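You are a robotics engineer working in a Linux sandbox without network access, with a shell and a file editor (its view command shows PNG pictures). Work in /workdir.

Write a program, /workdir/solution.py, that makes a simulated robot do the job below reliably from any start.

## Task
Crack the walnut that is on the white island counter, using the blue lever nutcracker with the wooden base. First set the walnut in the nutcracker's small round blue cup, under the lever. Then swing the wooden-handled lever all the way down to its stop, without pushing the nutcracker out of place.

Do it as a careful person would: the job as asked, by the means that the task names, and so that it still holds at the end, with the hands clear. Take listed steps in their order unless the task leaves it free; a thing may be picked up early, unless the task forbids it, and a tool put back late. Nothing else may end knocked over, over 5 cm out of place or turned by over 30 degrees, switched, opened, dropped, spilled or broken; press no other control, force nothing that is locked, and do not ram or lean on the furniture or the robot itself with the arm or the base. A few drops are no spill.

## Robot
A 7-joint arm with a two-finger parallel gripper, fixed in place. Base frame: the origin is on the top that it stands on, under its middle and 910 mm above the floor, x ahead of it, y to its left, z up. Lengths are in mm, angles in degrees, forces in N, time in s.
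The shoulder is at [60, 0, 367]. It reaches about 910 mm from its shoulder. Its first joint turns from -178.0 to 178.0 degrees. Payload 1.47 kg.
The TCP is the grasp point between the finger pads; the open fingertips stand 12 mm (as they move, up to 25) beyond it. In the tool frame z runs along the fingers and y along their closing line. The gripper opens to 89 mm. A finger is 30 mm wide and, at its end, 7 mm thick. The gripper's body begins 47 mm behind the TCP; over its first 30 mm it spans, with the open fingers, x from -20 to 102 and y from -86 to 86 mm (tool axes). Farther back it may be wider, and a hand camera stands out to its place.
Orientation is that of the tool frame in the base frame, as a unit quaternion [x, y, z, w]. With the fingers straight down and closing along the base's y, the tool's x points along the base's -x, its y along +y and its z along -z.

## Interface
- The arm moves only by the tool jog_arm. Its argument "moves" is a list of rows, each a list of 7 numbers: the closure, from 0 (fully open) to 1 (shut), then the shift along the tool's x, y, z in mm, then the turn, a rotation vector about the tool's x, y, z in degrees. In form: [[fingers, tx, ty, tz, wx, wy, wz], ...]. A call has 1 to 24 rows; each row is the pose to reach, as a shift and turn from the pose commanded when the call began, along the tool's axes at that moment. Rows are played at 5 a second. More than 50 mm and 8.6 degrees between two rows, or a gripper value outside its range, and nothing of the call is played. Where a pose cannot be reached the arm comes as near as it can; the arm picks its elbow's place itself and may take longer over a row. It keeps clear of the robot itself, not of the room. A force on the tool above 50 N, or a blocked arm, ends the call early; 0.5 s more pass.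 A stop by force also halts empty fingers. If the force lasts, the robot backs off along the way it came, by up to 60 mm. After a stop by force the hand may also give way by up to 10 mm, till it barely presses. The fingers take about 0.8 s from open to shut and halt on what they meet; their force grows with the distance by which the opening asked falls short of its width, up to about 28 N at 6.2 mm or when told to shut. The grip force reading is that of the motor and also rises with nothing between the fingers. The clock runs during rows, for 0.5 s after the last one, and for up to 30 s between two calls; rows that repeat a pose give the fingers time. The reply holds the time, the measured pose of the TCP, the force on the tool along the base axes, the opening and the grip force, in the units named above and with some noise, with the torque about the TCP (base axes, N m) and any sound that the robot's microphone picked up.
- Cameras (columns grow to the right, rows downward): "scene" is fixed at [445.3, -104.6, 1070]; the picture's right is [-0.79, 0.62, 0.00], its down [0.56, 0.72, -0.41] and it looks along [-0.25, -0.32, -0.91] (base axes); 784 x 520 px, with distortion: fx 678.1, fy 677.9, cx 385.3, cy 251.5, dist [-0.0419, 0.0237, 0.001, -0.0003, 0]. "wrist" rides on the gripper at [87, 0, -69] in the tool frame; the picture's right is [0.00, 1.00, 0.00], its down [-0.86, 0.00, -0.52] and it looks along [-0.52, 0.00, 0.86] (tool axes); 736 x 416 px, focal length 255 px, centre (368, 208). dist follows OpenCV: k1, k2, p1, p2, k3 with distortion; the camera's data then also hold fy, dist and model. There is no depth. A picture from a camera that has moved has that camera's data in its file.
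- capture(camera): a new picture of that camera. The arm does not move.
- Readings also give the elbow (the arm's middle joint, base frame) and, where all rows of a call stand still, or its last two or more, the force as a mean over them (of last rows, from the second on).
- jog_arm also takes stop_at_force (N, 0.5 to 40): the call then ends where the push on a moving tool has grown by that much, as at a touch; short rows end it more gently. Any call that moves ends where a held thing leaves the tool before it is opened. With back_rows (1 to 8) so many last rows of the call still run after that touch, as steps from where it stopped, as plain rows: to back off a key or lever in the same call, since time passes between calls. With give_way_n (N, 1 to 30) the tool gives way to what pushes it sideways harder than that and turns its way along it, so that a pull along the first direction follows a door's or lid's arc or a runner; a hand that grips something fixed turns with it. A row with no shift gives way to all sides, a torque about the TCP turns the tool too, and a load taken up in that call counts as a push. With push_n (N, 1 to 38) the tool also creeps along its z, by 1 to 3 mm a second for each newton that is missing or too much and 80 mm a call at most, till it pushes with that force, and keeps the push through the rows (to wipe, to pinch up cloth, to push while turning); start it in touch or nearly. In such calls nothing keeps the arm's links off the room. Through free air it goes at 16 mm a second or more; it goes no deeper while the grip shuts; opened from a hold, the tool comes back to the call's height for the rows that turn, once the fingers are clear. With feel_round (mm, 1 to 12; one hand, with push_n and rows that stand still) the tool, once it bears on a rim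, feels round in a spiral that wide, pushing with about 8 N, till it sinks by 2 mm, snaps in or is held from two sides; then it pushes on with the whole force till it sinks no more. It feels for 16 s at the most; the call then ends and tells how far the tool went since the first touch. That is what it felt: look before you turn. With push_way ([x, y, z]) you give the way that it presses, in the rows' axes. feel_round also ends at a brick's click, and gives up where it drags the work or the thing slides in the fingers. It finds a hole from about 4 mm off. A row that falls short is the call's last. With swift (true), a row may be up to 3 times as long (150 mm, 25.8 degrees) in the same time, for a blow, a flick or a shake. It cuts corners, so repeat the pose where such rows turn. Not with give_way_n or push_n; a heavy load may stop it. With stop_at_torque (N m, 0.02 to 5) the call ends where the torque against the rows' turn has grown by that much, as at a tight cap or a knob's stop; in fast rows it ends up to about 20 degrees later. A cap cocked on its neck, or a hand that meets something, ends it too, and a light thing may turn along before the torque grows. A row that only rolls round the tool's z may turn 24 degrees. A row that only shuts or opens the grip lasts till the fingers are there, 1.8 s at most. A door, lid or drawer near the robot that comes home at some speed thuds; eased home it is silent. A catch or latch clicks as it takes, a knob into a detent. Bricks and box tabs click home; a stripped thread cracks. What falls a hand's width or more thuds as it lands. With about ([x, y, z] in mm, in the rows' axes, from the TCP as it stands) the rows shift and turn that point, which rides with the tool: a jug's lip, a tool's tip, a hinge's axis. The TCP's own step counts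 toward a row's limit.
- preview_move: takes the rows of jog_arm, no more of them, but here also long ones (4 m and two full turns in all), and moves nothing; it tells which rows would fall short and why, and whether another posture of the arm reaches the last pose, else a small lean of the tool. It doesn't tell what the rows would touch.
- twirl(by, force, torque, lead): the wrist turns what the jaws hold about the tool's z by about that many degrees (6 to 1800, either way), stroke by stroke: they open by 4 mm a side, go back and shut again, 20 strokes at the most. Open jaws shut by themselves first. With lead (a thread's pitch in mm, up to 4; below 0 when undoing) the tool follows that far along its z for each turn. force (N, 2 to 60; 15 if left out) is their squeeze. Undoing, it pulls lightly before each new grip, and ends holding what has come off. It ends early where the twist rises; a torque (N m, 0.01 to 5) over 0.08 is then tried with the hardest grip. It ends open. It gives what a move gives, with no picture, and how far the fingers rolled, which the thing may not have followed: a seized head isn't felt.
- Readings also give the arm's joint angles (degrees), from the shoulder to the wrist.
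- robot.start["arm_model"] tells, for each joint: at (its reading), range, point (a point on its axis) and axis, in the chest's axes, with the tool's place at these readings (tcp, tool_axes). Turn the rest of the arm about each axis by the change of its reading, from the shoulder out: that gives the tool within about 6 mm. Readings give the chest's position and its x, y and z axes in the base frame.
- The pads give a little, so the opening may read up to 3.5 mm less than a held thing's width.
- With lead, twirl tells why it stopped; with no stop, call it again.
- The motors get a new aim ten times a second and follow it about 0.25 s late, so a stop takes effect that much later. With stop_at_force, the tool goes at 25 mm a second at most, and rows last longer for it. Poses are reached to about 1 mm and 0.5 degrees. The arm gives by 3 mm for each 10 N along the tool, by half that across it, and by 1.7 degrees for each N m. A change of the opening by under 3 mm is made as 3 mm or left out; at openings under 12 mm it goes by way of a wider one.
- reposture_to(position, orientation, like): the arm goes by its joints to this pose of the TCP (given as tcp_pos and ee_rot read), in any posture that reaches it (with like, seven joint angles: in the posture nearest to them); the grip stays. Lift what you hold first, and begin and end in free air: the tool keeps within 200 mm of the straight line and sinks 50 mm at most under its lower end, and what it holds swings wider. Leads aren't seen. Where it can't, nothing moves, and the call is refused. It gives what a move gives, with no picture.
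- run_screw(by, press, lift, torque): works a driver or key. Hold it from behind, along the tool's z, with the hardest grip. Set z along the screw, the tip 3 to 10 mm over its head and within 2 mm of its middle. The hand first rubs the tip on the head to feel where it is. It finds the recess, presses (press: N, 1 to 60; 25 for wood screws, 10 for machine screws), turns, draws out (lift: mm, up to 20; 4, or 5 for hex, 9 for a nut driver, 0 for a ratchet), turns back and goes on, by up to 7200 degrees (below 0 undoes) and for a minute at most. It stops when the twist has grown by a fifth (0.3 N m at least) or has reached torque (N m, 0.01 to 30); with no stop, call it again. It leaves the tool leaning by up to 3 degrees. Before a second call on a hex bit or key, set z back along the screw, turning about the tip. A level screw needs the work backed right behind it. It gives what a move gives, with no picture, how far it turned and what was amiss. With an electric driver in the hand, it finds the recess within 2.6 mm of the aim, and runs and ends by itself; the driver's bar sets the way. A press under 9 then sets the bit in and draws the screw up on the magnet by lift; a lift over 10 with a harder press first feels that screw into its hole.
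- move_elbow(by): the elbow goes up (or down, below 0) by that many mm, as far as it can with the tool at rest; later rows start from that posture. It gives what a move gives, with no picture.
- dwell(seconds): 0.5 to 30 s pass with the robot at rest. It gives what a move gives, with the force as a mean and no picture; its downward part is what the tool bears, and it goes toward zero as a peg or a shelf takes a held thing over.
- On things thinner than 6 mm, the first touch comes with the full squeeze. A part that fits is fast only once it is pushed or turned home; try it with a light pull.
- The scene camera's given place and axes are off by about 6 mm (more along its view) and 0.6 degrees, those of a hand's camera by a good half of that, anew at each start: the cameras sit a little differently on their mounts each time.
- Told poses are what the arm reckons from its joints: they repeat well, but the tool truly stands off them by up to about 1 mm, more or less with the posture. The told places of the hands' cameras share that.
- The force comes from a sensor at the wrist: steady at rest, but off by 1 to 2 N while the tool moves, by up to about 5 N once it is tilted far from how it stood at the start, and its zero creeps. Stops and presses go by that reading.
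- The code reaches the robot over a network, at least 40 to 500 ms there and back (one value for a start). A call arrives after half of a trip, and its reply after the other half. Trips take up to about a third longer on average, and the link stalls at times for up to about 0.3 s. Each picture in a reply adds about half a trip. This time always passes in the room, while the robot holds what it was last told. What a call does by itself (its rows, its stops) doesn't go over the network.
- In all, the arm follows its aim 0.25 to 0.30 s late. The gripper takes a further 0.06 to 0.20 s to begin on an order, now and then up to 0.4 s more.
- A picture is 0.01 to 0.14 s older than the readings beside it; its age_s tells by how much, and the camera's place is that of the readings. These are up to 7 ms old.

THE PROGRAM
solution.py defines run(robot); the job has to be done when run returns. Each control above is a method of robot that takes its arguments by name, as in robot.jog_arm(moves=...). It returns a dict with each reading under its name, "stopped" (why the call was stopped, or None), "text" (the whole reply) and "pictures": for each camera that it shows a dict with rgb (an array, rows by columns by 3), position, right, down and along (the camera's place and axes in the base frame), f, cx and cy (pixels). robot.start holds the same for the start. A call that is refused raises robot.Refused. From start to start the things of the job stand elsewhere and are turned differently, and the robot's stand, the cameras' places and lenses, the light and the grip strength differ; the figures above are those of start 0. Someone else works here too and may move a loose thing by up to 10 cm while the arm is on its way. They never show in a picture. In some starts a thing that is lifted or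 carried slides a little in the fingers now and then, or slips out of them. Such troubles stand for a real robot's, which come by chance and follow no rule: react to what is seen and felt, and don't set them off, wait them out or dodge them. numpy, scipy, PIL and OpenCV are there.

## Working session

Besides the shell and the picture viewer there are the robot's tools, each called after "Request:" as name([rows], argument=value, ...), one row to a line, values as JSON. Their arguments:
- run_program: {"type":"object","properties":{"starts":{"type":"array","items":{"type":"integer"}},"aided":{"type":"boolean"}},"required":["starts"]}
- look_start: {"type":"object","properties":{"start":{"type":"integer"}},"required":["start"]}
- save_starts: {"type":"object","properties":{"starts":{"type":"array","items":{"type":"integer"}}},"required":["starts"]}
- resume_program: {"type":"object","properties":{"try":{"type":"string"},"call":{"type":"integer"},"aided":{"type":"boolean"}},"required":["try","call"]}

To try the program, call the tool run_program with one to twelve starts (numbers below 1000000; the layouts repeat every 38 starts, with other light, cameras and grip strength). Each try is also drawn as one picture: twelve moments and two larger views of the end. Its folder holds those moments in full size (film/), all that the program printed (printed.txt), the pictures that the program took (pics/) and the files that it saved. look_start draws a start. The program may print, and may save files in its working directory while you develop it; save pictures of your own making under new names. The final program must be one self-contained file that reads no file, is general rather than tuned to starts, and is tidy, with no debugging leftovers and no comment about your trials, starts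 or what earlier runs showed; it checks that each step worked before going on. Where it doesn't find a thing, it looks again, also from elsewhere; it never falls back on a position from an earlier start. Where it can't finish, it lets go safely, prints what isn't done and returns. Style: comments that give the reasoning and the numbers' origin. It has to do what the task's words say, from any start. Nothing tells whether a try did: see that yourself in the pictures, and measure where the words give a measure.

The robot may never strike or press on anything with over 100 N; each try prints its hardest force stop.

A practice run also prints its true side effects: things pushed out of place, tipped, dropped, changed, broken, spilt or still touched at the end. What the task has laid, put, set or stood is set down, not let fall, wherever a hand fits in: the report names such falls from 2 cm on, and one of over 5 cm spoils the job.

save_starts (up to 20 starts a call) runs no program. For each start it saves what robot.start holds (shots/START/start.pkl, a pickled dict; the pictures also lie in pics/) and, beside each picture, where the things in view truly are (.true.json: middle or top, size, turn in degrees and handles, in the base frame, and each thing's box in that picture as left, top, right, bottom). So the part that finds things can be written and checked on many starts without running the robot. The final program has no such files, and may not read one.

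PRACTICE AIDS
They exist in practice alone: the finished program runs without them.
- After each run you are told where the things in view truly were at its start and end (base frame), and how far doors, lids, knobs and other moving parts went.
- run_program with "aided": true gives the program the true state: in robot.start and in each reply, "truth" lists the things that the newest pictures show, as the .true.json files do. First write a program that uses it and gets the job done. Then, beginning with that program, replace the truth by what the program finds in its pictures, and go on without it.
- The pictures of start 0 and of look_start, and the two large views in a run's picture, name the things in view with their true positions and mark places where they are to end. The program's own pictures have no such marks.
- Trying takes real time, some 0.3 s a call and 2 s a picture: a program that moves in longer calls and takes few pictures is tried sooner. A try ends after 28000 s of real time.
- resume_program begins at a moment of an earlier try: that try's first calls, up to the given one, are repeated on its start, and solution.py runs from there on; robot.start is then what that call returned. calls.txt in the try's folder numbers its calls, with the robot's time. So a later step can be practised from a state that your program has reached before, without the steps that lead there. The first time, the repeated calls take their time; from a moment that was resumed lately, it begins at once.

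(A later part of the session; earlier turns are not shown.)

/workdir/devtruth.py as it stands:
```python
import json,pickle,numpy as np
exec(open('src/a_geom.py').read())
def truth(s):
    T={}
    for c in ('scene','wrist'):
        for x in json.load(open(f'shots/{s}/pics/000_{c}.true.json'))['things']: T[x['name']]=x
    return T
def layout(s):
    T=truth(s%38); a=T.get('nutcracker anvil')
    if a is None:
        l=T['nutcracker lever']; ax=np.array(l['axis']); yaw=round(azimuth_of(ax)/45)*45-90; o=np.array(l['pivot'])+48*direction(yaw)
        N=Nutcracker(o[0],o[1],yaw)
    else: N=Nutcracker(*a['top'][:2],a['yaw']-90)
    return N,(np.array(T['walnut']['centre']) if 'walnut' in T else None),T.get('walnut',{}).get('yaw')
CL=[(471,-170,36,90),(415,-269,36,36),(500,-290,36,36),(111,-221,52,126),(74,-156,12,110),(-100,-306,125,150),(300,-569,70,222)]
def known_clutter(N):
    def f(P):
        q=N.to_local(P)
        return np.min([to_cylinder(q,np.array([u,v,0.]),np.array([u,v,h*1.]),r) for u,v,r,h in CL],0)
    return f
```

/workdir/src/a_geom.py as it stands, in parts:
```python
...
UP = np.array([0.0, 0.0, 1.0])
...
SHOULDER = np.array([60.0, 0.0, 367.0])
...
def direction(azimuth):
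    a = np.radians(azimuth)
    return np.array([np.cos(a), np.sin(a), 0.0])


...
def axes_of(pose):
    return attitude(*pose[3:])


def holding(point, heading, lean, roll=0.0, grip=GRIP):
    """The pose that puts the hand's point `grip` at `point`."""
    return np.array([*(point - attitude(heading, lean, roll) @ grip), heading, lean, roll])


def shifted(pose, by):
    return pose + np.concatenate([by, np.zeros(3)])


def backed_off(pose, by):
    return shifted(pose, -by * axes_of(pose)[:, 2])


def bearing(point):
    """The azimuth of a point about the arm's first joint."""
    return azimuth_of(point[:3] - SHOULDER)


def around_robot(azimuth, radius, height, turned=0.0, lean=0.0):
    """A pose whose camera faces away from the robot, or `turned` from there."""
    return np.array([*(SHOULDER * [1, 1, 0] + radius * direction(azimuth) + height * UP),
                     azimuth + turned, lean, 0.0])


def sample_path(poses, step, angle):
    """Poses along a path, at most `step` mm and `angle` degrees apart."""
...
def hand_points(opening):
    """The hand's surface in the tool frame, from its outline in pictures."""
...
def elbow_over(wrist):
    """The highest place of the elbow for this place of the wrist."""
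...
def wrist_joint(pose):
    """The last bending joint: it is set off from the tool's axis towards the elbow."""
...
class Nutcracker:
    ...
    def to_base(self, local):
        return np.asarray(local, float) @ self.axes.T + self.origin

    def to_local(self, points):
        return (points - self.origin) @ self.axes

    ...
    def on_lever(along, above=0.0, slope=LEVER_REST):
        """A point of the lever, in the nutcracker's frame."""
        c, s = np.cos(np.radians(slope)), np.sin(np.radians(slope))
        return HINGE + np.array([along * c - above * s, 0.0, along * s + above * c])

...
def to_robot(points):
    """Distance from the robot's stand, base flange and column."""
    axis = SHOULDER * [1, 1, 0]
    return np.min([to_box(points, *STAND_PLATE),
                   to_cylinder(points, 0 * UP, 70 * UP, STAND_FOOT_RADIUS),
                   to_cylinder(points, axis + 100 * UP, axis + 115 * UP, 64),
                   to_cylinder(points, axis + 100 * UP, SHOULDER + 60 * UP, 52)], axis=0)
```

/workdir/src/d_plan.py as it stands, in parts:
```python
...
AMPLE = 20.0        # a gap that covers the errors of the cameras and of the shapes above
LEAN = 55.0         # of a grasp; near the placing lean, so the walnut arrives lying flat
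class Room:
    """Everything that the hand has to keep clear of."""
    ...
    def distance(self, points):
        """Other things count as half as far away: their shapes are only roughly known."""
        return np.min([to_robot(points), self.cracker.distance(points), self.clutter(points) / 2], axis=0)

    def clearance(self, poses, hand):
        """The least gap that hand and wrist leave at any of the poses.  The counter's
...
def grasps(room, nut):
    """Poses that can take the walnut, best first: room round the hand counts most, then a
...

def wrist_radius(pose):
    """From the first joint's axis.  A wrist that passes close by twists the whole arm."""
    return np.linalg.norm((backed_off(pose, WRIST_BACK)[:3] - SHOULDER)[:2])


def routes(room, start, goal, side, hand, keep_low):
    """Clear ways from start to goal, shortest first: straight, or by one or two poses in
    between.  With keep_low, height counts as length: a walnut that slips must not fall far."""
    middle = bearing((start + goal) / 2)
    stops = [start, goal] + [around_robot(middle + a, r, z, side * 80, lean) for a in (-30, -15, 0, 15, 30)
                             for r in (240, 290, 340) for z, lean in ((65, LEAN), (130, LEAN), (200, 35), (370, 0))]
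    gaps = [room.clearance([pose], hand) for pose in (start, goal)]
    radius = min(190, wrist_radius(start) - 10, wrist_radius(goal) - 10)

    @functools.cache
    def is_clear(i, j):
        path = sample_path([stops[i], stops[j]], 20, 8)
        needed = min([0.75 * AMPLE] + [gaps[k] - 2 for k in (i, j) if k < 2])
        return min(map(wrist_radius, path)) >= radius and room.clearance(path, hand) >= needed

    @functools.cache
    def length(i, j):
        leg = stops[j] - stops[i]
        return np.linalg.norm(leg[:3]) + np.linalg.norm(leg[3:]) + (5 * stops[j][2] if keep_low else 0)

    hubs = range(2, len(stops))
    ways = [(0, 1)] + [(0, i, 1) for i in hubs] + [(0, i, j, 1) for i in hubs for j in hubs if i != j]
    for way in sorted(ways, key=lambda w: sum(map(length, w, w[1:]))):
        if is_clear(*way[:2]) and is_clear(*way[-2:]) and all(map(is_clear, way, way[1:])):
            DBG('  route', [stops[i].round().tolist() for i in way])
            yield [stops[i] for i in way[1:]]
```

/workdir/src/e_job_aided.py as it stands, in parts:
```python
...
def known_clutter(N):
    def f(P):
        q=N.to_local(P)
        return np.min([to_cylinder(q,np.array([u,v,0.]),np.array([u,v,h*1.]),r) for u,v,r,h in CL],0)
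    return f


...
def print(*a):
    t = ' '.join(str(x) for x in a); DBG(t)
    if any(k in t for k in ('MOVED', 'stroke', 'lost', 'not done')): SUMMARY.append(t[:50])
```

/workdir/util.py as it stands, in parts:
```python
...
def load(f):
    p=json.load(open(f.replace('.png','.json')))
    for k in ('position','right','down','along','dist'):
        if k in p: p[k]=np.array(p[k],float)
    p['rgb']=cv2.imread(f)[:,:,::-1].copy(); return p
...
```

```bash
cd /workdir; cut -c1-170 runs/017_start22/dbg.txt | sed -n '16,200p' | awk '!/preview would/ || c++<3' | head -120
```

```text
## survey5 16.2 W [27.0, -187.0, 15.0] 38.0 0 True A [30.0, -600.0, 32.0] 180.0 lever -0.0
   grip 52.0 51.9 [-0.4, 0.1, -0.1]
grasps [(19.0, 23.0, -120, 55), (18.9, 23.0, -125, 55), (18.8, 23.0, -130, 55), (18.6, 23.0, 135, 55), (18.6, 23.0, -135, 55), (18.5, 23.0, 140, 55)]
  route [[-72.0, -409.0, 400.0, -108.0, 15.0, 0.0], [96.0, -245.0, 87.0, -220.0, 55.0, 0.0]]
   preview every row is in reach
   at [ -15.9 -354.   295.8] [-0.1  0.6  0.1] [-145.   28.    0.] [-124, -36, 32, 159, -6, 35, 56] E -17 [-0.5, 0.2, -0.7] 51.9  
   at [  40.2 -299.7  191.2] [-0.1  0.2 -0.1] [-183.   42.    0.] [-150, -36, 84, 155, -3, 46, 113] E -58 [0.2, 0.3, -0.2] 51.9  
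   elbow 58 [-0.5  0.2  0.1] [-145.2, -22.0, 77.1, 154.1, -22.6, 49.4, 127.8] [171.1, 15.0, 643.1] None 26.3
   at [  96.1 -244.4   87. ] [-0.3  0.8  0. ] [-220.   55.    0.] [-175, -68, 117, 130, 34, 79, 124] E -137 [0.3, -0.2, 0.0] 51.9  
   elbow 137 [-0.2  0.6  0.6] [-175.0, -68.1, 116.8, 129.7, 33.5, 78.6, 123.7] [344.0, -22.1, 454.9] None 29.4
## look100 29.4 W [27.0, -187.0, 15.0] 38.0 0 True A [30.0, -600.0, 32.0] 180.0 lever -0.0
   at [  53.9 -210.    50. ] [-1.7  1.   0.3] [-220.   55.    0.] [-172, -77, 120, 136, 45, 75, 116] E -174 [0.3, 0.1, -0.1] 51.9  
## look40 31.1 W [-39.0, -171.0, 15.0] 43.0 0 True A [30.0, -600.0, 32.0] 180.0 lever -0.0
MOVED late [  27. -187.   15.] [ -39. -171.   15.]
   at [  94.9 -244.3   87.4] [-1.5  0.9  0.4] [-220.   55.    0.] [-172, -75, 114, 129, 39, 83, 119] E -169 [0.4, 0.0, -0.3] 51.9  
grasps [(19.4, 21.8, -105, 55), (19.2, 22.3, -110, 55), (19.1, 23.0, -115, 55), (19.0, 23.0, -120, 55), (18.8, 22.6, -105, 60), (18.7, 19.9, -125, 55)]
  route [[96.0, -245.0, 87.0, -220.0, 55.0, 0.0], [25.0, -235.0, 87.0, -225.0, 55.0, 0.0]]
   preview every row is in reach
   at [  24.8 -235.3   87.4] [-0.2 -0.2  0.4] [-225.   55.    0.] [-176, -84, 112, 134, 46, 83, 108] E -223 [0.5, 0.0, -0.2] 51.9  
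   elbow 223 [-0.3 -0.4  0.6] [-175.5, -84.3, 111.7, 133.8, 45.5, 82.7, 108.4] [356.1, -26.0, 377.2] None 36.7
## look100 36.7 W [-39.0, -171.0, 15.0] 43.0 0 True A [30.0, -600.0, 32.0] 180.0 lever -0.0
   at [ -13.3 -197.    50.7] [-0.7  0.4  1. ] [-225.   55.    0.] [-175, -86, 120, 140, 53, 75, 106] E -228 [0.4, -0.4, -0.5] 51.9  
## look40 38.5 W [-39.0, -171.0, 15.0] 43.0 0 True A [30.0, -600.0, 32.0] 180.0 lever -0.0
   at [ -32.7 -177.4   29.6] [-0.5  0.2  1. ] [-225.   55.    0.] [-176, -88, 124, 142, 58, 72, 104] E -230 [0.2, -0.1, -0.1] 51.9  
   grip 15 38.0 [0.3, -0.1, -0.2]
## grip 42.6 W [-39.0, -171.0, 15.0] 43.0 0 True A [30.0, -600.0, 32.0] 180.0 lever -0.0
   at [  -7.  -202.6   61.5] [-0.2  0.6  1.1] [-225.   55.    0.] [-173, -90, 116, 139, 55, 81, 104] E -252 [0.4, 0.2, -0.3] 38.0  
## lifted 44.3 W [-13.0, -197.0, 47.0] 43.0 0 True A [30.0, -600.0, 32.0] 180.0 lever -0.0
  route [[-7.0, -203.0, 60.0, -225.0, 55.0, 0.0], [66.0, -463.0, 74.0, -104.0, 68.0, -15.0]]
   preview would fall short: row 13, 14, 15, 16, 17 (row 13: joint 1, 2 at its end (1 is at the shoulder); short by 16.0 mm and 0.0 degrees; 
  route [[-7.0, -203.0, 60.0, -225.0, 55.0, 0.0], [29.0, -339.0, 65.0, -175.0, 55.0, 0.0], [66.0, -463.0, 74.0, -104.0, 68.0, -15.0]]
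   preview would fall short: row 14, 15, 16, 17, 18 (row 14: joint 1, 2 at its end (1 is at the shoulder); short by 16.0 mm and 0.0 degrees; 
  route [[-7.0, -203.0, 60.0, -225.0, 55.0, 0.0], [34.0, -289.0, 65.0, -175.0, 55.0, 0.0], [66.0, -463.0, 74.0, -104.0, 68.0, -15.0]]
   preview would fall short: row 14, 15, 16, 17, 18 (row 14: joint 1, 2 at its end (1 is at the shoulder); short by 16.0 mm and 0.0 degrees; 
  route [[-7.0, -203.0, 60.0, -225.0, 55.0, 0.0], [-23.0, -225.0, 65.0, -190.0, 55.0, 0.0], [66.0, -463.0, 74.0, -104.0, 68.0, -15.0]]
  route [[-7.0, -203.0, 60.0, -225.0, 55.0, 0.0], [38.0, -239.0, 65.0, -175.0, 55.0, 0.0], [66.0, -463.0, 74.0, -104.0, 68.0, -15.0]]
  route [[-7.0, -203.0, 60.0, -225.0, 55.0, 0.0], [-40.0, -272.0, 65.0, -190.0, 55.0, 0.0], [66.0, -463.0, 74.0, -104.0, 68.0, -15.0]]
  route [[-7.0, -203.0, 60.0, -225.0, 55.0, 0.0], [-57.0, -319.0, 65.0, -190.0, 55.0, 0.0], [66.0, -463.0, 74.0, -104.0, 68.0, -15.0]]
  route [[-7.0, -203.0, 60.0, -225.0, 55.0, 0.0], [118.0, -335.0, 65.0, -160.0, 55.0, 0.0], [66.0, -463.0, 74.0, -104.0, 68.0, -15.0]]
## lost 44.3 W [-13.0, -196.0, 47.0] 43.0 0 True A [30.0, -600.0, 32.0] 180.0 lever -0.0
   at [  -7.7 -202.2   80.8] [-0.9  1.   0.4] [-225.   55.    0.] [-172, -89, 114, 141, 52, 82, 102] E -258 [0.2, 0.0, -0.4] 38.0  
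   grip 52.0 52.5 [0.3, 0.0, -0.4]
  route [[-7.0, -203.0, 80.0, -225.0, 55.0, 0.0], [-46.0, -323.0, 370.0, -188.0, 0.0, 0.0]]
   preview every row is in reach
   at [ -30.9 -275.   255.2] [-0.4  0.1  1. ] [-203.   22.    0.] [-170, -74, 69, 151, 45, 75, 63] E -190 [0.2, 0.2, -0.3] 52.5  
   elbow 190 [-0.1 -0.1  0.1] [-137.2, -34.1, 42.8, 155.1, 1.2, 56.3, 101.3] [181.0, 64.1, 631.1] None 52.5
   at [ -46.  -323.6  370.3] [ 0.2 -0.6  0.3] [-188.    0.    0.] [-133, -29, 20, 135, 10, 73, 71] E -5 [0.2, -0.2, -0.2] 52.5  
   at [ -56.  -352.1  400.5] [-0.4 -0.6  0.5] [-108.    0.    0.] [-119, -21, 9, 126, 3, 75, -3] E 0 [0.0, 0.3, -0.1] 52.5  
   repost [ -64.8        -379.9         420.1        -108.20293047    0.
    0.        ] [-104.8, -15.4, -2.9, 117.6, -0.7, 77.9, 0.5]
## again 58.2 W [-47.0, -243.0, 15.0] -116.0 180 True A [30.0, -600.0, 32.0] 180.0 lever -0.0
   grip 52.0 52.5 [0.3, 0.1, -0.3]
grasps [(20.0, 23.0, -80, 55), (19.9, 23.0, -75, 55), (19.9, 23.0, -85, 55), (19.8, 23.0, -70, 55), (19.8, 23.0, -90, 55), (19.6, 23.0, -65, 55)]
  route [[-65.0, -380.0, 420.0, -108.0, 0.0, 0.0], [41.0, -265.0, 87.0, -194.0, 55.0, 0.0]]
   preview every row is in reach
   at [ -23.  -334.2  286.4] [-0.5 -0.4 -0.5] [-142.   22.    0.] [-113, -35, 17, 160, -10, 38, 52] E -5 [-0.2, 0.2, -0.8] 52.5  
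   at [  18.8 -288.2  153.7] [-1.  -0.6  0.1] [-177.   44.    0.] [-157, -28, 90, 160, -23, 36, 128] E -37 [-0.1, 0.2, -0.6] 52.5  
   at [  39.9 -265.1   86.4] [-1.1 -0.5 -0.6] [-194.   55.    0.] [-175, -54, 123, 145, 11, 49, 126] E -94 [0.2, -0.2, -0.8] 52.5  
   elbow 94 [-1.1 -0.7 -0.6] [-175.0, -54.1, 123.0, 145.0, 11.3, 48.6, 125.6] [317.0, -22.0, 516.0] None 68.5
## look100 68.5 W [-47.0, -243.0, 15.0] -116.0 180 True A [30.0, -600.0, 32.0] 180.0 lever -0.0
   at [ -12.  -252.6   49.3] [-1.3 -0.7 -0.4] [-194.   55.    0.] [-175, -69, 128, 147, 33, 41, 110] E -149 [0.1, 0.1, -0.8] 52.5  
## look40 70.1 W [-47.0, -243.0, 15.0] -116.0 180 True A [30.0, -600.0, 32.0] 180.0 lever -0.0
   at [ -38.6 -244.5   30. ] [-1.3 -0.1 -0. ] [-194.   55.    0.] [-175, -77, 131, 147, 46, 39, 101] E -180 [0.0, 0.0, -0.9] 52.5  
   grip 15 37.7 [-0.1, 0.0, -1.0]
## grip 74.3 W [-47.0, -243.0, 15.0] -116.0 180 True A [30.0, -600.0, 32.0] 180.0 lever -0.0
   at [  -3.7 -254.    60.6] [-0.9 -0.2  0.2] [-194.   55.    0.] [-167, -77, 124, 146, 44, 50, 101] E -193 [-0.3, 0.0, -0.9] 37.7  
## lifted 76.0 W [-12.0, -252.0, 46.0] -116.0 180 True A [30.0, -600.0, 32.0] 180.0 lever -0.0
  route [[-3.0, -254.0, 60.0, -194.0, 55.0, 0.0], [66.0, -463.0, 74.0, -104.0, 68.0, -15.0]]
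  route [[-3.0, -254.0, 60.0, -194.0, 55.0, 0.0], [33.0, -339.0, 65.0, -175.0, 55.0, 0.0], [66.0, -463.0, 74.0, -104.0, 68.0, -15.0]]
  route [[-3.0, -254.0, 60.0, -194.0, 55.0, 0.0], [37.0, -289.0, 65.0, -175.0, 55.0, 0.0], [66.0, -463.0, 74.0, -104.0, 68.0, -15.0]]
  route [[-3.0, -254.0, 60.0, -194.0, 55.0, 0.0], [-37.0, -273.0, 65.0, -190.0, 55.0, 0.0], [66.0, -463.0, 74.0, -104.0, 68.0, -15.0]]
  route [[-3.0, -254.0, 60.0, -194.0, 55.0, 0.0], [-54.0, -320.0, 65.0, -190.0, 55.0, 0.0], [66.0, -463.0, 74.0, -104.0, 68.0, -15.0]]
  route [[-3.0, -254.0, 60.0, -194.0, 55.0, 0.0], [41.0, -239.0, 65.0, -175.0, 55.0, 0.0], [66.0, -463.0, 74.0, -104.0, 68.0, -15.0]]
  route [[-3.0, -254.0, 60.0, -194.0, 55.0, 0.0], [-20.0, -226.0, 65.0, -190.0, 55.0, 0.0], [66.0, -463.0, 74.0, -104.0, 68.0, -15.0]]
  route [[-3.0, -254.0, 60.0, -194.0, 55.0, 0.0], [122.0, -334.0, 65.0, -160.0, 55.0, 0.0], [66.0, -463.0, 74.0, -104.0, 68.0, -15.0]]
## lost 76.0 W [-12.0, -252.0, 46.0] -116.0 180 True A [30.0, -600.0, 32.0] 180.0 lever -0.0
   at [  -4.  -253.9   79.5] [-1.2 -0.1 -0.9] [-194.   55.    0.] [-165, -76, 120, 148, 42, 51, 100] E -199 [0.1, 0.2, -0.9] 37.7  
   grip 52.0 51.9 [0.0, 0.2, -0.9]
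  route [[-3.0, -254.0, 80.0, -194.0, 55.0, 0.0], [-22.0, -330.0, 370.0, -184.0, 0.0, 0.0]]
   preview every row is in reach
   at [ -16.  -304.7  273.6] [-0.7 -0.   0.1] [-187.   18.    0.] [-158, -55, 62, 151, 32, 62, 63] E -99 [-0.2, 0.1, -0.5] 51.9  
   elbow 99 [-0.5 -0.4 -0.1] [-130.7, -32.9, 37.1, 153.0, 0.6, 54.1, 89.0] [165.0, 72.8, 636.2] None 83.9
   at [ -21.6 -330.3  369.9] [ 0.  -0.2 -0.1] [-184.    0.    0.] [-127, -29, 19, 135, 10, 72, 71] E -5 [-0.3, 0.0, -0.3] 51.9  
   at [ -29.  -360.1  399.7] [-0.2 -0.9 -0.3] [-104.    0.    0.] [-113, -21, 8, 126, 3, 75, -2] E 0 [0.1, -0.1, -0.1] 51.9  
   repost [ -35.5        -388.6         420.6        -103.88854254    0.
    0.        ] [-105.9, -15.5, 1.9, 117.6, 0.3, 77.8, -0.1]
## again 89.4 W [-11.0, -249.0, 15.0] -115.0 180 True A [30.0, -600.0, 32.0] 180.0 lever -0.0
   grip 52.0 51.9 [-0.1, 0.0, -0.4]
grasps [(20.0, 23.0, -80, 55), (19.9, 23.0, -75, 55), (19.9, 23.0, -85, 55), (19.8, 23.0, -90, 55), (19.6, 22.2, 95, 55), (19.6, 23.0, -95, 55)]
  route [[-36.0, -389.0, 421.0, -104.0, 0.0, 0.0], [79.0, -258.0, 87.0, -186.0, 55.0, 0.0]]
   preview every row is in reach
   at [  10.6 -335.3  287.1] [ 0.3  1.2 -0.1] [-137.   22.    0.] [-112, -37, 22, 161, -3, 38, 46] E -9 [-0.3, 0.2, -0.3] 51.9  
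   at [  58.  -283.6  153.8] [1.8 0.8 0.1] [-170.   44.    0.] [-146, -37, 92, 162, -7, 34, 116] E -61 [-0.6, 0.0, -0.9] 51.9  
   elbow 61 [1.8 0.8 0.6] [-144.6, -19.4, 83.6, 160.7, -35.3, 40.6, 136.6] [165.0, 11.0, 645.0] None 98.3
   at [  81.9 -257.1   87.3] [2.8 1.2 0.3] [-186.   55.    0.] [-174, -43, 127, 147, -4, 48, 138] E -51 [-0.2, 0.2, -0.5] 51.9  
   elbow 51 [2.4 1.1 0.7] [-174.9, -42.1, 128.0, 146.6, -5.3, 47.8, 139.1] [283.0, -22.1, 562.9] None 100.8
## look100 100.8 W [-11.0, -249.0, 15.0] -115.0 180 True A [30.0, -600.0, 32.0] 180.0 lever -0.0
   at [  28.1 -252.    50.6] [1.9 0.8 0.9] [-186.   55.    0.] [-175, -56, 130, 150, 12, 35, 126] E -91 [-0.5, 0.3, -0.7] 51.9  
## look40 102.8 W [-11.0, -249.0, 15.0] -115.0 180 True A [30.0, -600.0, 32.0] 180.0 lever -0.0
   at [  -1.6 -250.    29.2] [2.7 0.7 0.5] [-186.   55.    0.] [-175, -66, 134, 150, 30, 31, 113] E -126 [-0.4, 0.3, -0.8] 51.9  
   grip 15 37.1 [-0.3, 0.3, -0.8]
## grip 107.0 W [-11.0, -250.0, 15.0] -115.0 179 True A [30.0, -600.0, 32.0] 180.0 lever -0.0
   at [  36.9 -252.9   61. ] [2.6 0.8 0.6] [-186.   55.    0.] [-166, -62, 126, 150, 26, 41, 115] E -124 [-0.5, 0.3, -0.9] 15.1 stopped in row 4: the held thing left the 
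## lifted 108.8 W [30.0, -265.0, 16.0] -117.0 112 True A [30.0, -600.0, 32.0] 180.0 lever -0.0
   at [  36.7 -252.7   81.6] [-0.2  0.2  0.6] [-186.   55.    0.] [-163, -61, 122, 151, 25, 44, 114] E -129 [-0.4, 0.2, -0.9] 15.1  
   grip 52.0 51.9 [-0.4, 0.0, -0.9]
  route [[37.0, -253.0, 81.0, -186.0, 55.0, 0.0], [29.0, -339.0, 370.0, -175.0, 0.0, 0.0]]
   preview every row is in reach
   at [  31.1 -309.8  274.1] [-0.6  0.2  0.4] [-179.   18.    0.] [-138, -44, 52, 153, 18, 57, 74] E -52 [-0.4, -0.1, -0.4] 51.9  
   elbow 52 [-0.2 -0.1  0.1] [-123.6, -34.7, 38.7, 153.5, 2.9, 54.3, 86.8] [161.0, 92.9, 631.0] None 115.4
   at [  29.2 -338.3  369.7] [ 0.1  0.3 -0.3] [-175.    0.    0.] [-121, -29, 21, 135, 11, 72, 70] E -6 [0.1, -0.4, -0.6] 51.9  
   at [  26.3 -368.8  399.9] [-0.  -0.3 -0.1] [-95.   0.   0.] [-106, -21, 10, 126, 4, 75, -3] E -1 [0.1, 0.3, -0.5] 51.9  
   repost [  23.9        -398.7         420.2         -95.21894047    0.
    0.        ] [-98.3, -15.4, 2.6, 117.5, 0.8, 77.9, -0.6]
## again 120.8 W [30.0, -267.0, 16.0] -117.0 110 True A [30.0, -600.0, 32.0] 180.0 lever -0.0
   grip 0 0.0 [0.0, 0.0, -0.5]
  route [[24.0, -399.0, 420.0, -95.0, 0.0, 0.0], [30.0, -549.0, 317.0, -90.0, -30.0, 0.0]]
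   preview every row is in reach
   at [  29.7 -548.6  318.1] [-0.3  0.7  1. ] [-90. -30.   0.] [-93, 51, 2, 41, -3, 117, -2] E -1 [-0.1, -0.3, -0.1] 0.0  
## over 125.5 W [30.0, -267.0, 16.0] -117.0 110 True A [30.0, -600.0, 32.0] 180.0 lever -0.0
```

```bash
cd /workdir; cat > kin.py <<'EOF'
import pickle,numpy as np
from devtruth import *
M=pickle.load(open('shots/0/start.pkl','rb'))['arm_model']
Q0=np.array(M['at']);PT=np.array(M['point'])+[0,0,367.];AX=np.array(M['axis']);AX/=np.linalg.norm(AX,axis=1)[:,None]
TCP=np.array(M['tcp'])+[0,0,367.];TA=np.array(M['tool_axes']).T;RNG=np.array(M['range'])
def rod(a,t):
    K=np.array([[0,-a[2],a[1]],[a[2],0,-a[0]],[-a[1],a[0],0]]);return np.eye(3)+np.sin(t)*K+(1-np.cos(t))*K@K
def fk(q):
    R=np.eye(3);t=np.zeros(3);P=[];A=[]
    for i in range(7):
        P.append(R@PT[i]+t);A.append(R@AX[i])
        r=rod(AX[i],np.radians(q[i]-Q0[i]));t=t+R@(PT[i]-r@PT[i]);R=R@r
    return R@TCP+t,R@TA,np.array(P),np.array(A)
def ik(q,pos,ax,w=np.ones(7),it=6):
    q=q.copy()
    for _ in range(it):
        p,R,P,A=fk(q)
        E=ax@R.T; e=np.r_[(pos-p)/1000,0.5*np.array([E[2,1]-E[1,2],E[0,2]-E[2,0],E[1,0]-E[0,1]])]
        if np.abs(e).max()<1e-4: break
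        J=np.vstack([np.cross(A,p-P).T/1000,A.T]);W=w.copy()
        for k in range(3):
            Jw=J*W; d=np.degrees(W*(Jw.T@np.linalg.solve(Jw@Jw.T+1e-6*np.eye(6),e)))
            bad=((q+d<RNG[:,0])&(q<=RNG[:,0]+.01))|((q+d>RNG[:,1])&(q>=RNG[:,1]-.01))
            if not bad.any(): break
            W[bad]=0
        q=np.clip(q+d*min(1,15/np.abs(d).max()),RNG[:,0],RNG[:,1])
    return q,np.abs(e).max()
def sim(q,poses,w=np.ones(7)):
    out=[];err=0
    for p in sample_path(poses,20,4):
        q,e=ik(q,p[:3],axes_of(p),w);out.append(q);err=max(err,e)
    return np.array(out),err
if __name__=='__main__':
    import re,glob
    for f in ['runs/017_start22/dbg.txt','runs/015_start3/printed.txt']:
        prev=None;n=0
        for l in open(f):
            m=re.match(r'\s+at \[(.*?)\] \[(.*?)\] \[(.*?)\] \[(.*?)\]',l)
            if not m:
                if 'elbow' in l or 'repost' in l: prev=None
                continue
            pose=np.array([float(x) for x in (m[1]+' '+m[3]).split()]);q=np.array([float(x) for x in m[4].split(',')])
            if prev is not None and np.abs(q-prev[1]).max()>25:
                q0,_=ik(prev[1],prev[0][:3],axes_of(prev[0]))
                o,e=sim(q0,[prev[0],pose]);print(prev[1],q,(o[-1]-q).round());n+=1
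                if n>11: break
            prev=pose,q
EOF
python3 kin.py
```

```text
[-114.  -21.    5.  130.    3.   56.   -2.] [-124.  -36.   32.  159.   -6.   35.   56.] [-1. -0.  1. -0.  2. -0. -2.]
[-124.  -36.   32.  159.   -6.   35.   56.] [-150.  -36.   84.  155.   -3.   46.  113.] [ 0.  1.  1. -1. -2.  1.  2.]
[-172.  -89.  114.  141.   52.   82.  102.] [-170.  -74.   69.  151.   45.   75.   63.] [ 1. -1.  0.  1.  0.  0.  0.]
[-133.  -29.   20.  135.   10.   73.   71.] [-119.  -21.    9.  126.    3.   75.   -3.] [ 0. -0. -0. -0.  0.  0. -0.]
[-113.  -35.   17.  160.  -10.   38.   52.] [-157.  -28.   90.  160.  -23.   36.  128.] [ 0.  0. -0.  0. -1.  0.  0.]
[-157.  -28.   90.  160.  -23.   36.  128.] [-175.  -54.  123.  145.   11.   49.  126.] [ 0.  0. -0.  0.  0. -1. -1.]
[-165.  -76.  120.  148.   42.   51.  100.] [-158.  -55.   62.  151.   32.   62.   63.] [-0.  0. -1.  0.  0.  0. -1.]
[-127.  -29.   19.  135.   10.   72.   71.] [-113.  -21.    8.  126.    3.   75.   -2.] [-0. -0. -0. -0. -0.  0. -1.]
[-112.  -37.   22.  161.   -3.   38.   46.] [-146.  -37.   92.  162.   -7.   34.  116.] [ 0.  1. -0. -0. -1.  1.  2.]
[-163.  -61.  122.  151.   25.   44.  114.] [-138.  -44.   52.  153.   18.   57.   74.] [-1. -0.  0. -0.  1.  0. -0.]
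[-121.  -29.   21.  135.   11.   72.   70.] [-106.  -21.   10.  126.    4.   75.   -3.] [-1. -1. -0. -0. -0.  0. -1.]
[-93.  51.   2.  41.  -3. 117.  -2.] [-94.  11.   0. 135.  -1.  39.  -3.] [-3.  0.  2. -1. -0.  0. -0.]
[-51. -55. -11. 153. -11.  72.  11.] [-51. -65. -48. 170. -29.  50. -38.] [ 0.  1.  0.  0.  0.  0. -0.]
[  11.  -44. -137.  142.   -6.   56. -145.] [   8.  -62. -126.  157.   20.   15. -131.] [ 1. -0. -0. -1. -0.  1. -0.]
[  91.  -34. -164.  152.  141.   66. -176.] [  86.    8. -147.  155.   85.   36. -119.] [ 11.  -1. -11.   0.  -1.  -1.  -1.]
[  86.    8. -147.  155.   85.   36. -119.] [  85.   29. -146.  143.   33.   64.  -95.] [-1.  0.  1. -0.  1.  0. -1.]
[  78.   15. -126.  121.    4.   74.  -87.] [  80.  -13. -118.  105.  -18.   86.  -72.] [ 1. -0. -0. -0. -0.  0. -0.]
[ 103.  -46. -127.   66.  -27.  112.  -73.] [  63.  -13. -112.  143.  -20.   39.  -76.] [-3. -3.  4. -0. -5.  1.  3.]
[  72.  -18. -124.  148.  -35.   27.  -66.] [ 103.  -47. -127.   66.  -27.  112.  -73.] [ 1.  2. -2.  1.  1. -1. -1.]
[ 103.  -47. -127.   66.  -27.  112.  -73.] [  63.  -14. -111.  143.  -20.   39.  -76.] [-3. -3.  3. -0. -5.  1.  3.]
[  76.  -20. -129.  147.  -40.   25.  -62.] [ 103.  -46. -127.   67.  -27.  112.  -72.] [ 1.  1. -3. -0.  1. -1. -2.]
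[  90.  -28. -122.   92.  -24.   97.  -69.] [  71.   -1. -114.  112.   -9.   80.  -77.] [ 1.  1. -2.  1. -0. -0. -1.]
[  71.   -1. -114.  112.   -9.   80.  -77.] [  75.   25. -130.  126.   13.   74.  -94.] [ 1. -0.  0.  0. -1. -0.  1.]
[  80.   36. -142.  134.   22.   76. -101.] [  71.   17. -136.  143.   38.   48.  -85.] [ 0.  0.  1. -0. -0. -1. -1.]
```

```bash
cd /workdir; cat > t6.py <<'EOF'
import sys,time
from kin import *
def DBG(*a): pass
exec(open('src/d_plan.py').read())
rng=np.random.default_rng(0); cases=[]
t=time.time()
for k in range(150):
    s=k%38; N,w,_=layout(s)
    if w is None: continue
    room=Room(N,known_clutter(N))
    if k>=38:
        for _ in range(50):
            n=w+direction(rng.uniform(0,360))*rng.uniform(60,100)
            if N.to_local(n)[1]<160 and min(to_robot(n[None])[0],N.distance(n[None])[0],known_clutter(N)(n[None])[0])>35 and to_robot((n+[0,0,70])[None])[0]>0: break
        w=n
    G=grasps(room,w)
    cases.append((s,w,G[:15]))
    if not G: print('no grasp',s,w.round())
print(time.time()-t); pickle.dump(cases,open('/tmp/cases.pkl','wb'))
EOF
python3 t6.py
```

```text
no grasp 12 [142.  73.  15.]
no grasp 10 [148.  58.  15.]
300.8054268360138
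```

```bash
cd /workdir; cat > t7.py <<'EOF'
import sys,time
from kin import *
def DBG(*a): pass
exec(open('src/d_plan.py').read())
cases=pickle.load(open('/tmp/cases.pkl','rb'))
def home(b):
    p=around_robot(b,400,420); q,_=ik(np.array([b,-15.4,0,117.6,0,77.8,0]),p[:3],axes_of(p),it=20); return p,q
def sag(q):
    _,_,P,_=fk(q); return elbow_over(P[5])[2]-P[3][2]
def chain(N,g,side):
    at=lambda back,z: holding(N.origin+back*direction(N.yaw+side*14)+z*UP,N.facing+side*14,68,side*15)
    return [backed_off(g,100),g,shifted(backed_off(g,45),5*UP),at(130,62),at(0,50),at(130,62)]
def evaluate(strategy):
    res=[]
    for s,w,G in cases:
        if not G: continue
        N,_,_=layout(s)
        for side in (1,-1):
            gs=[g for g in G if np.sign(g[3]-bearing(w))==side]
            if not gs: continue
            g=gs[0]; p,q=home(bearing(N.origin))
            way=[p]+strategy(N,g,side)+chain(N,g,side)
            o1,e1=sim(q,way[:-5]); o2,e2=sim(o1[-1],way[-6:])
            res.append((s,side,g[3]-bearing(w),max(e1,e2),o1[-1][1],o1[-1][2],sag(o1[-1]),max(map(sag,o2)),np.abs(o2[:,0]).max(),np.abs(o2[:,2]).max(),o2[:,1].min(),*w[:2]))
    r=np.array(res); print(len(r),'err',(r[:,3]>2e-3).sum(),'J2<5',(r[:,10]<5).sum(),'sag0',np.percentile(r[:,6],[50,90,100]).round(),'sag',np.percentile(r[:,7],[50,90,100]).round(),'J1',r[:,8].max().round(),'J3',np.percentile(r[:,9],[50,90,100]).round(),flush=True)
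    return r
np.set_printoptions(suppress=True,linewidth=150)
def hub(R,Z,lean,T=None):
    def f(N,g,side):
        b=bearing(backed_off(g,100)); 
        t=side*T if T else g[3]-b
        return [around_robot(b,R,400,t,0),around_robot(b,R,Z,t,lean)]
    return f
if __name__=='__main__':
    cases=cases[::2]
    for name,st in [('direct',lambda N,g,s:[]),('420,85,80',hub(420,370,85,80)),('420,85,own',hub(420,370,85)),('500,85,80',hub(500,370,85,80)),('450,85,110',hub(450,370,85,110)),('450,60,110',hub(450,370,60,110))]:
        print(name,end=' '); evaluate(st)
EOF
timeout 560 python3 t7.py
```

```text
direct 136 err 7 J2<5 93 sag0 [ 40.  73. 162.] sag [346. 370. 374.] J1 175.0 J3 [134. 139. 142.]
420,85,80 136 err 1 J2<5 18 sag0 [  3.  44. 119.] sag [  9. 324. 371.] J1 153.0 J3 [ 23. 135. 139.]
420,85,own 136 err 21 J2<5 15 sag0 [  4.  74. 342.] sag [  9. 281. 380.] J1 175.0 J3 [ 23. 136. 175.]
500,85,80 136 err 2 J2<5 0 sag0 [ 1.  9. 15.] sag [  8.  14. 365.] J1 175.0 J3 [21. 30. 66.]
450,85,110 136 err 2 J2<5 0 sag0 [ 2.  9. 24.] sag [  8.  18. 365.] J1 175.0 J3 [21. 34. 66.]
450,60,110 136 err 2 J2<5 0 sag0 [ 2. 10. 20.] sag [  8.  16. 365.] J1 175.0 J3 [21. 32. 66.]
```

```bash
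cd /workdir; python3 - <<'EOF'
s=open('src/d_plan.py').read()
old=s[s.index("def wrist_radius"):s.index("    @functools.cache\n    def length")]
new='''def elbow_ahead(pose):
    """How far the elbow stands out from the first joint's axis, towards the wrist.
    At 52 mm the upper arm is upright and joints 1 and 3 line up; an arm that comes
    down from there twists round until they reach their ends."""
    wrist = wrist_joint(pose)
    return (elbow_over(wrist) - SHOULDER) @ direction(bearing(wrist))


def routes(room, start, goal, side, hand, keep_low):
    """Clear ways from start to goal, shortest first: straight, or by one or two poses in
    between.  With keep_low, height counts as length: a walnut that slips must not fall far."""
    middle = bearing((start + goal) / 2)
    levels = [(r, z, 80, LEAN) for r in (240, 290, 340) for z in (65, 130)]     # radius, height, turned, lean
    levels += [(r, z, 110, LEAN) for r in (300, 380, 460) for z in (220, 370)] + [(580, 400, 80, 0)]
    stops = [start, goal] + [around_robot(middle + a, r, z, side * turned, lean)
                             for a in (-30, -15, 0, 15, 30) for r, z, turned, lean in levels]
    gaps = [room.clearance([pose], hand) for pose in (start, goal)]
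    ahead = min(100, elbow_ahead(start) - 10, elbow_ahead(goal) - 10)

    @functools.cache
    def is_clear(i, j):
        path = sample_path([stops[i], stops[j]], 20, 8)
        needed = min([0.75 * AMPLE] + [gaps[k] - 2 for k in (i, j) if k < 2])
        return min(map(elbow_ahead, path)) >= ahead and room.clearance(path, hand) >= needed

'''
s=s.replace(old,new); open('src/d_plan.py','w').write(s)
EOF
cat > t8.py <<'EOF'
import sys,time
from t7 import *
part=int(sys.argv[1]); hand=hand_points(52)[::2]; shut=hand_points(0)[::2]; held=hand_points(34)[::2]
def go(room,p,q,goal,side,h,low,then=()):
    t=time.time()
    for k,way in enumerate(itertools.islice(routes(room,p,goal,side,h,low),8)):
        o,e=sim(q,[p,*way,*then])
        if e<2e-3:
            return goal,sim(q,[p,*way])[0][-1],f'{len(way)}/{k} sag{max(map(sag,o)):.0f} J2>{o[:,1].min():.0f} J3<{np.abs(o[:,2]).max():.0f} z{max(w[2] for w in way):.0f} {time.time()-t:.0f}s', max(map(sag,o))>40 or k>0 or (low and max(w[2] for w in way)>80)
    return None,None,'FAIL',True
for s,w,G in cases[part::4]:
    N,_,_=layout(s); room=Room(N,known_clutter(N))
    for side in (1,-1):
        gs=[g for g in G if np.sign(g[3]-bearing(w))==side]
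        if not gs: continue
        g=gs[0]; p,q=home(bearing(N.origin)-15); p2=around_robot(bearing(N.origin)-15,580,400); q=sim(q,[p,p2])[0][-1]; p=p2
        C=chain(N,g,side); msg=[]; bad=False
        oh=lambda slope,above=0.:holding(N.to_base(N.on_lever(235,12+above,slope)),N.facing,-0.6*max(slope,0),-90*side,25*UP)
        p,q,m,b=go(room,p,q,C[0],side,hand,False,[g]);msg.append(m);bad|=b
        if p is not None:
            q=sim(q,C[:3])[0][-1]; p,q,m,b=go(room,C[2],q,C[3],side,held,True,[C[4]]);msg.append(m);bad|=b
        if p is not None:
            q=sim(q,C[3:])[0][-1]; p,q,m,b=go(room,C[5],q,oh(50,40),side,shut,False,[oh(25),oh(-7)]);msg.append(m);bad|=b
        if bad or s<2: print(s,w[:2].round(),round(g[3]-bearing(w)),G[0] is g,' | '.join(msg),flush=True)
EOF
(timeout 560 python3 t8.py 0 > /tmp/o0 2>&1 &  timeout 560 python3 t8.py 2 > /tmp/o1 2>&1; wait); cat /tmp/o0 /tmp/o1 | head -60
```

```text
0 [ 141. -199.] 95 False 3/0 sag2 J2>14 J3<12 z400 0s | 1/0 sag11 J2>30 J3<27 z74 0s | 3/0 sag2 J2>7 J3<13 z400 1s
0 [ 141. -199.] -90 True 3/0 sag4 J2>11 J3<16 z400 1s | 1/0 sag6 J2>29 J3<18 z74 0s | 3/0 sag2 J2>7 J3<14 z400 1s
12 [168. -10.] 135 True FAIL
16 [160. -21.] 145 True FAIL
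28 [ 104. -243.] 80 True 3/0 sag7 J2>14 J3<20 z400 0s | 2/2 sag19 J2>29 J3<36 z74 0s | 3/0 sag2 J2>7 J3<13 z400 1s
10 [191. -72.] 170 True FAIL
0 [ 231. -174.] 85 False 3/0 sag4 J2>15 J3<15 z400 0s | 1/0 sag8 J2>30 J3<23 z74 0s | 3/0 sag2 J2>7 J3<13 z400 1s
0 [ 231. -174.] -80 True 3/0 sag7 J2>12 J3<21 z400 1s | 1/0 sag11 J2>30 J3<28 z74 0s | 3/0 sag2 J2>7 J3<14 z400 1s
26 [195. -54.] 160 True FAIL
0 [  95. -253.] 80 True 3/0 sag6 J2>14 J3<19 z400 0s | 2/1 sag17 J2>30 J3<34 z74 0s | 3/0 sag2 J2>7 J3<13 z400 1s
0 [  95. -253.] -80 False 3/0 sag6 J2>13 J3<19 z400 1s | 1/0 sag6 J2>30 J3<17 z74 0s | 3/0 sag2 J2>7 J3<14 z400 1s
16 [ 164. -101.] 195 False FAIL
36 [ 267. -432.] -55 False FAIL
0 [ 117. -287.] 80 True 3/0 sag1 J2>14 J3<12 z400 0s | 1/0 sag7 J2>30 J3<20 z74 0s | 3/0 sag2 J2>7 J3<13 z400 1s
0 [ 117. -287.] -80 False 3/0 sag5 J2>13 J3<17 z400 1s | 1/0 sag6 J2>31 J3<18 z74 0s | 3/0 sag2 J2>7 J3<14 z400 1s
12 [169. -88.] 185 False FAIL
16 [224. -45.] -240 False FAIL
```

```bash
cd /workdir; cat > t9.py <<'EOF'
from t7 import *
hand=hand_points(52)[::2]
for s,w,G in cases:
    if (s,round(w[0])) not in ((12,168),(16,160),(10,191),(26,195),(36,267),(16,224)): continue
    N,_,_=layout(s); room=Room(N,known_clutter(N)); g=G[0]; side=np.sign(g[3]-bearing(w))
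    p,q=home(bearing(N.origin)-15); p2=around_robot(bearing(N.origin)-15,580,400); q=sim(q,[p,p2])[0][-1]; p=p2
    goal=backed_off(g,100); print(s,w.round(),goal.round(),'ahead',round(elbow_ahead(goal)),'wrist',wrist_joint(goal).round(),N.to_local(wrist_joint(goal)).round(),'gap',room.clearance([goal],hand).round())
    for dz in (50,100,150,200,250,300): 
        u=shifted(goal,dz*UP); print('   ',dz,round(elbow_ahead(u)),room.clearance([u],hand).round(),end='')
    print()
    for way in itertools.islice(routes(room,p,goal,side,hand,False),2):
        o,e=sim(q,[p,*way,g]); print('  ',[x.round().tolist() for x in way],e,o[-1].round())
EOF
timeout 560 python3 t9.py
```

```text
12 [168. -10.  15.] [226. -80.  87. 130.  55.   0.] ahead 179 wrist [ 322. -206.  291.] [227. -51. 291.] gap 26.0
    50 137 15.0    100 96 29.0    150 59 63.0    200 28 92.0    250 5 97.0    300 -10 97.0
16 [160. -21.  15.] [230. -95.  70. 133.  65.   0.] ahead 228 wrist [ 357. -238.  243.] [179. -54. 243.] gap 22.0
    50 196 13.0    100 162 -4.0    150 128 9.0    200 96 46.0    250 70 88.0    300 50 110.0
10 [191. -72.  15.] [ 262. -128.   87.  141.   55.    0.] ahead 204 wrist [ 384. -229.  291.] [166. -79. 291.] gap 24.0
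    50 172 19.0    100 140 25.0    150 111 49.0    200 86 80.0    250 66 111.0    300 53 145.0
36 [ 267. -432.   15.] [ 180. -456.   87.   16.   55.    0.] ahead 236 wrist [   5. -456.  278.] [274. 349. 278.] gap 155.0
    50 212 173.0    100 187 176.0    150 162 183.0    200 140 181.0    250 121 188.0    300 107 206.0
   [[282.0, -536.0, 400.0, 12.0, 0.0, 0.0], [180.0, -456.0, 87.0, 16.0, 55.0, 0.0]] 5.4862881191471575e-05 [-101.   50.   16.  111.   55.   52. -152.]
   [[282.0, -536.0, 400.0, 12.0, 0.0, 0.0], [236.0, -425.0, 220.0, 42.0, 55.0, 0.0], [180.0, -456.0, 87.0, 16.0, 55.0, 0.0]] 5.4862881191471575e-05 [ -98.   50.   13.  111.   57.   54. -153.]
16 [224. -45.  15.] [ 232. -141.   79.   95.   60.    0.] ahead 207 wrist [ 233. -318.  267.] [211.  90. 267.] gap 55.0
    50 170 54.0    100 133 46.0    150 97 60.0    200 66 77.0    250 40 112.0    300 22 131.0
   [[391.0, -476.0, 400.0, 25.0, 0.0, 0.0], [322.0, -378.0, 220.0, 55.0, 55.0, 0.0], [232.0, -141.0, 79.0, 95.0, 60.0, 0.0]] 5.7951074879791584e-05 [ -79.   42.   21.  144.   15.   52. -166.]
   [[256.0, -546.0, 400.0, 10.0, 0.0, 0.0], [216.0, -433.0, 370.0, 40.0, 55.0, 0.0], [232.0, -141.0, 79.0, 95.0, 60.0, 0.0]] 5.9726156038899884e-05 [ -78.   41.   20.  144.   16.   52. -167.]
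26 [195. -54.  15.] [ 263. -114.   87.  138.   55.    0.] ahead 201 wrist [ 378. -223.  291.] [175. -79. 291.] gap 29.0
    50 168 20.0    100 134 30.0    150 104 55.0    200 78 88.0    250 58 119.0    300 45 145.0
```

```bash
cd /workdir; python3 - <<'EOF'
s=open('src/d_plan.py').read()
old=s[s.index("    gaps = [room.clearance"):]
new='''    stops += [shifted(pose, min(up, 400 - pose[2]) * UP) for pose in (start, goal) for up in (120, 300)]
    gaps = [room.clearance([pose], hand) for pose in (start, goal)]

    @functools.cache
    def leg(i, j):
        """The elbow's least distance ahead on a leg, or None if the leg is not clear."""
        path = sample_path([stops[i], stops[j]], 20, 8)
        needed = min([0.75 * AMPLE] + [gaps[k] - 2 for k in (i, j) if k < 2])
        return min(map(elbow_ahead, path)) if room.clearance(path, hand) >= needed else -np.inf

    @functools.cache
    def length(i, j):
        step = stops[j] - stops[i]
        return np.linalg.norm(step[:3]) + np.linalg.norm(step[3:]) + (5 * stops[j][2] if keep_low else 0)

    hubs = range(2, len(stops))
    ways = [(0, 1)] + [(0, i, 1) for i in hubs] + [(0, i, j, 1) for i in hubs for j in hubs if i != j]
    ways.sort(key=lambda way: sum(map(length, way, way[1:])))
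    for ahead in (100, 60, 20, -1000):
        ahead = min(ahead, elbow_ahead(start) - 10, elbow_ahead(goal) - 10)
        for way in list(ways):
            if all(leg(*pair) >= ahead for pair in (way[:2], way[-2:], *zip(way, way[1:]))):
                ways.remove(way)
                DBG('  route', ahead, [stops[i].round().tolist() for i in way])
                yield [stops[i] for i in way[1:]]
'''
s=s.replace(old,new); open('src/d_plan.py','w').write(s)
s=open('t8.py').read()
s=s.replace("if bad or s<2:","if bad or s in (10,12,16,26):").replace("        if not gs: continue\n","        if not gs or not any(gs[0] is x for x in G[:4]): continue\n")
open('t8.py','w').write(s)
EOF
(timeout 570 python3 t8.py 0 > /tmp/o0 2>&1 &  timeout 570 python3 t8.py 2 > /tmp/o1 2>&1; wait); cat /tmp/o0 /tmp/o1 | head -60
```

```text
12 [168. -10.] 135 True 3/0 sag6 J2>2 J3<21 z220 4s | 1/0 sag8 J2>31 J3<20 z74 0s | 3/0 sag2 J2>7 J3<13 z400 3s
16 [160. -21.] 145 True FAIL
16 [160. -21.] -215 False 3/0 sag3 J2>12 J3<13 z400 3s | 2/0 sag7 J2>27 J3<24 z74 0s | 3/0 sag2 J2>7 J3<14 z400 3s
28 [ 104. -243.] 80 True 3/0 sag7 J2>14 J3<20 z400 4s | 2/2 sag19 J2>29 J3<36 z74 0s | 3/0 sag2 J2>7 J3<13 z400 2s
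10 [191. -72.] 170 True 3/0 sag8 J2>4 J3<29 z400 3s | 2/0 sag8 J2>27 J3<24 z74 0s | 3/0 sag2 J2>7 J3<13 z400 3s
10 [191. -72.] -175 False 3/0 sag1 J2>12 J3<9 z400 4s | 2/0 sag6 J2>29 J3<20 z74 0s | 3/0 sag2 J2>7 J3<14 z400 3s
26 [ 237. -192.] 80 True 3/0 sag5 J2>15 J3<17 z400 2s | 1/0 sag9 J2>30 J3<25 z74 0s | 3/0 sag2 J2>7 J3<13 z400 2s
26 [ 237. -192.] -80 False 3/0 sag5 J2>12 J3<18 z400 4s | 1/0 sag8 J2>30 J3<24 z74 0s | 3/0 sag2 J2>7 J3<14 z400 3s
12 [248. -50.] 95 True 3/0 sag9 J2>15 J3<23 z400 2s | 1/0 sag12 J2>31 J3<27 z74 0s | 3/0 sag2 J2>7 J3<13 z400 2s
16 [242. -30.] 110 True 3/0 sag11 J2>13 J3<21 z400 3s | 1/0 sag13 J2>34 J3<27 z74 0s | 3/0 sag2 J2>7 J3<13 z400 2s
10 [138. -89.] -140 True 3/0 sag1 J2>12 J3<8 z400 4s | 1/0 sag6 J2>34 J3<18 z74 0s | 3/0 sag2 J2>7 J3<14 z400 3s
26 [195. -54.] 160 True 3/0 sag8 J2>3 J3<29 z400 3s | 2/0 sag10 J2>30 J3<26 z74 0s | 3/0 sag2 J2>7 J3<13 z400 2s
10 [175.  -4.] 120 True 3/0 sag10 J2>15 J3<26 z400 4s | 1/0 sag15 J2>31 J3<30 z74 0s | 3/0 sag2 J2>7 J3<13 z400 2s
26 [ 233. -112.] 115 True 3/0 sag6 J2>15 J3<19 z400 2s | 1/0 sag13 J2>34 J3<28 z74 0s | 3/0 sag2 J2>7 J3<13 z400 3s
26 [ 233. -112.] -125 False 3/0 sag1 J2>12 J3<7 z400 4s | 1/0 sag6 J2>33 J3<18 z74 0s | 3/0 sag2 J2>7 J3<14 z400 3s
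0 [  95. -253.] 80 True 3/0 sag6 J2>14 J3<19 z400 3s | 2/1 sag17 J2>30 J3<34 z74 0s | 3/0 sag2 J2>7 J3<13 z400 2s
16 [ 164. -101.] -135 True 3/0 sag1 J2>12 J3<8 z400 4s | 1/0 sag6 J2>31 J3<19 z74 0s | 3/0 sag2 J2>7 J3<14 z400 3s
26 [ 289. -145.] 80 True 3/0 sag8 J2>15 J3<21 z400 1s | 1/0 sag9 J2>31 J3<25 z74 0s | 3/0 sag2 J2>7 J3<13 z400 2s
12 [169. -88.] -155 True 3/0 sag1 J2>12 J3<7 z400 3s | 1/0 sag6 J2>33 J3<18 z74 0s | 3/0 sag2 J2>7 J3<14 z400 3s
16 [224. -45.] 110 True 3/0 sag9 J2>15 J3<21 z400 2s | 1/0 sag14 J2>34 J3<28 z74 0s | 3/0 sag2 J2>7 J3<13 z400 2s
```

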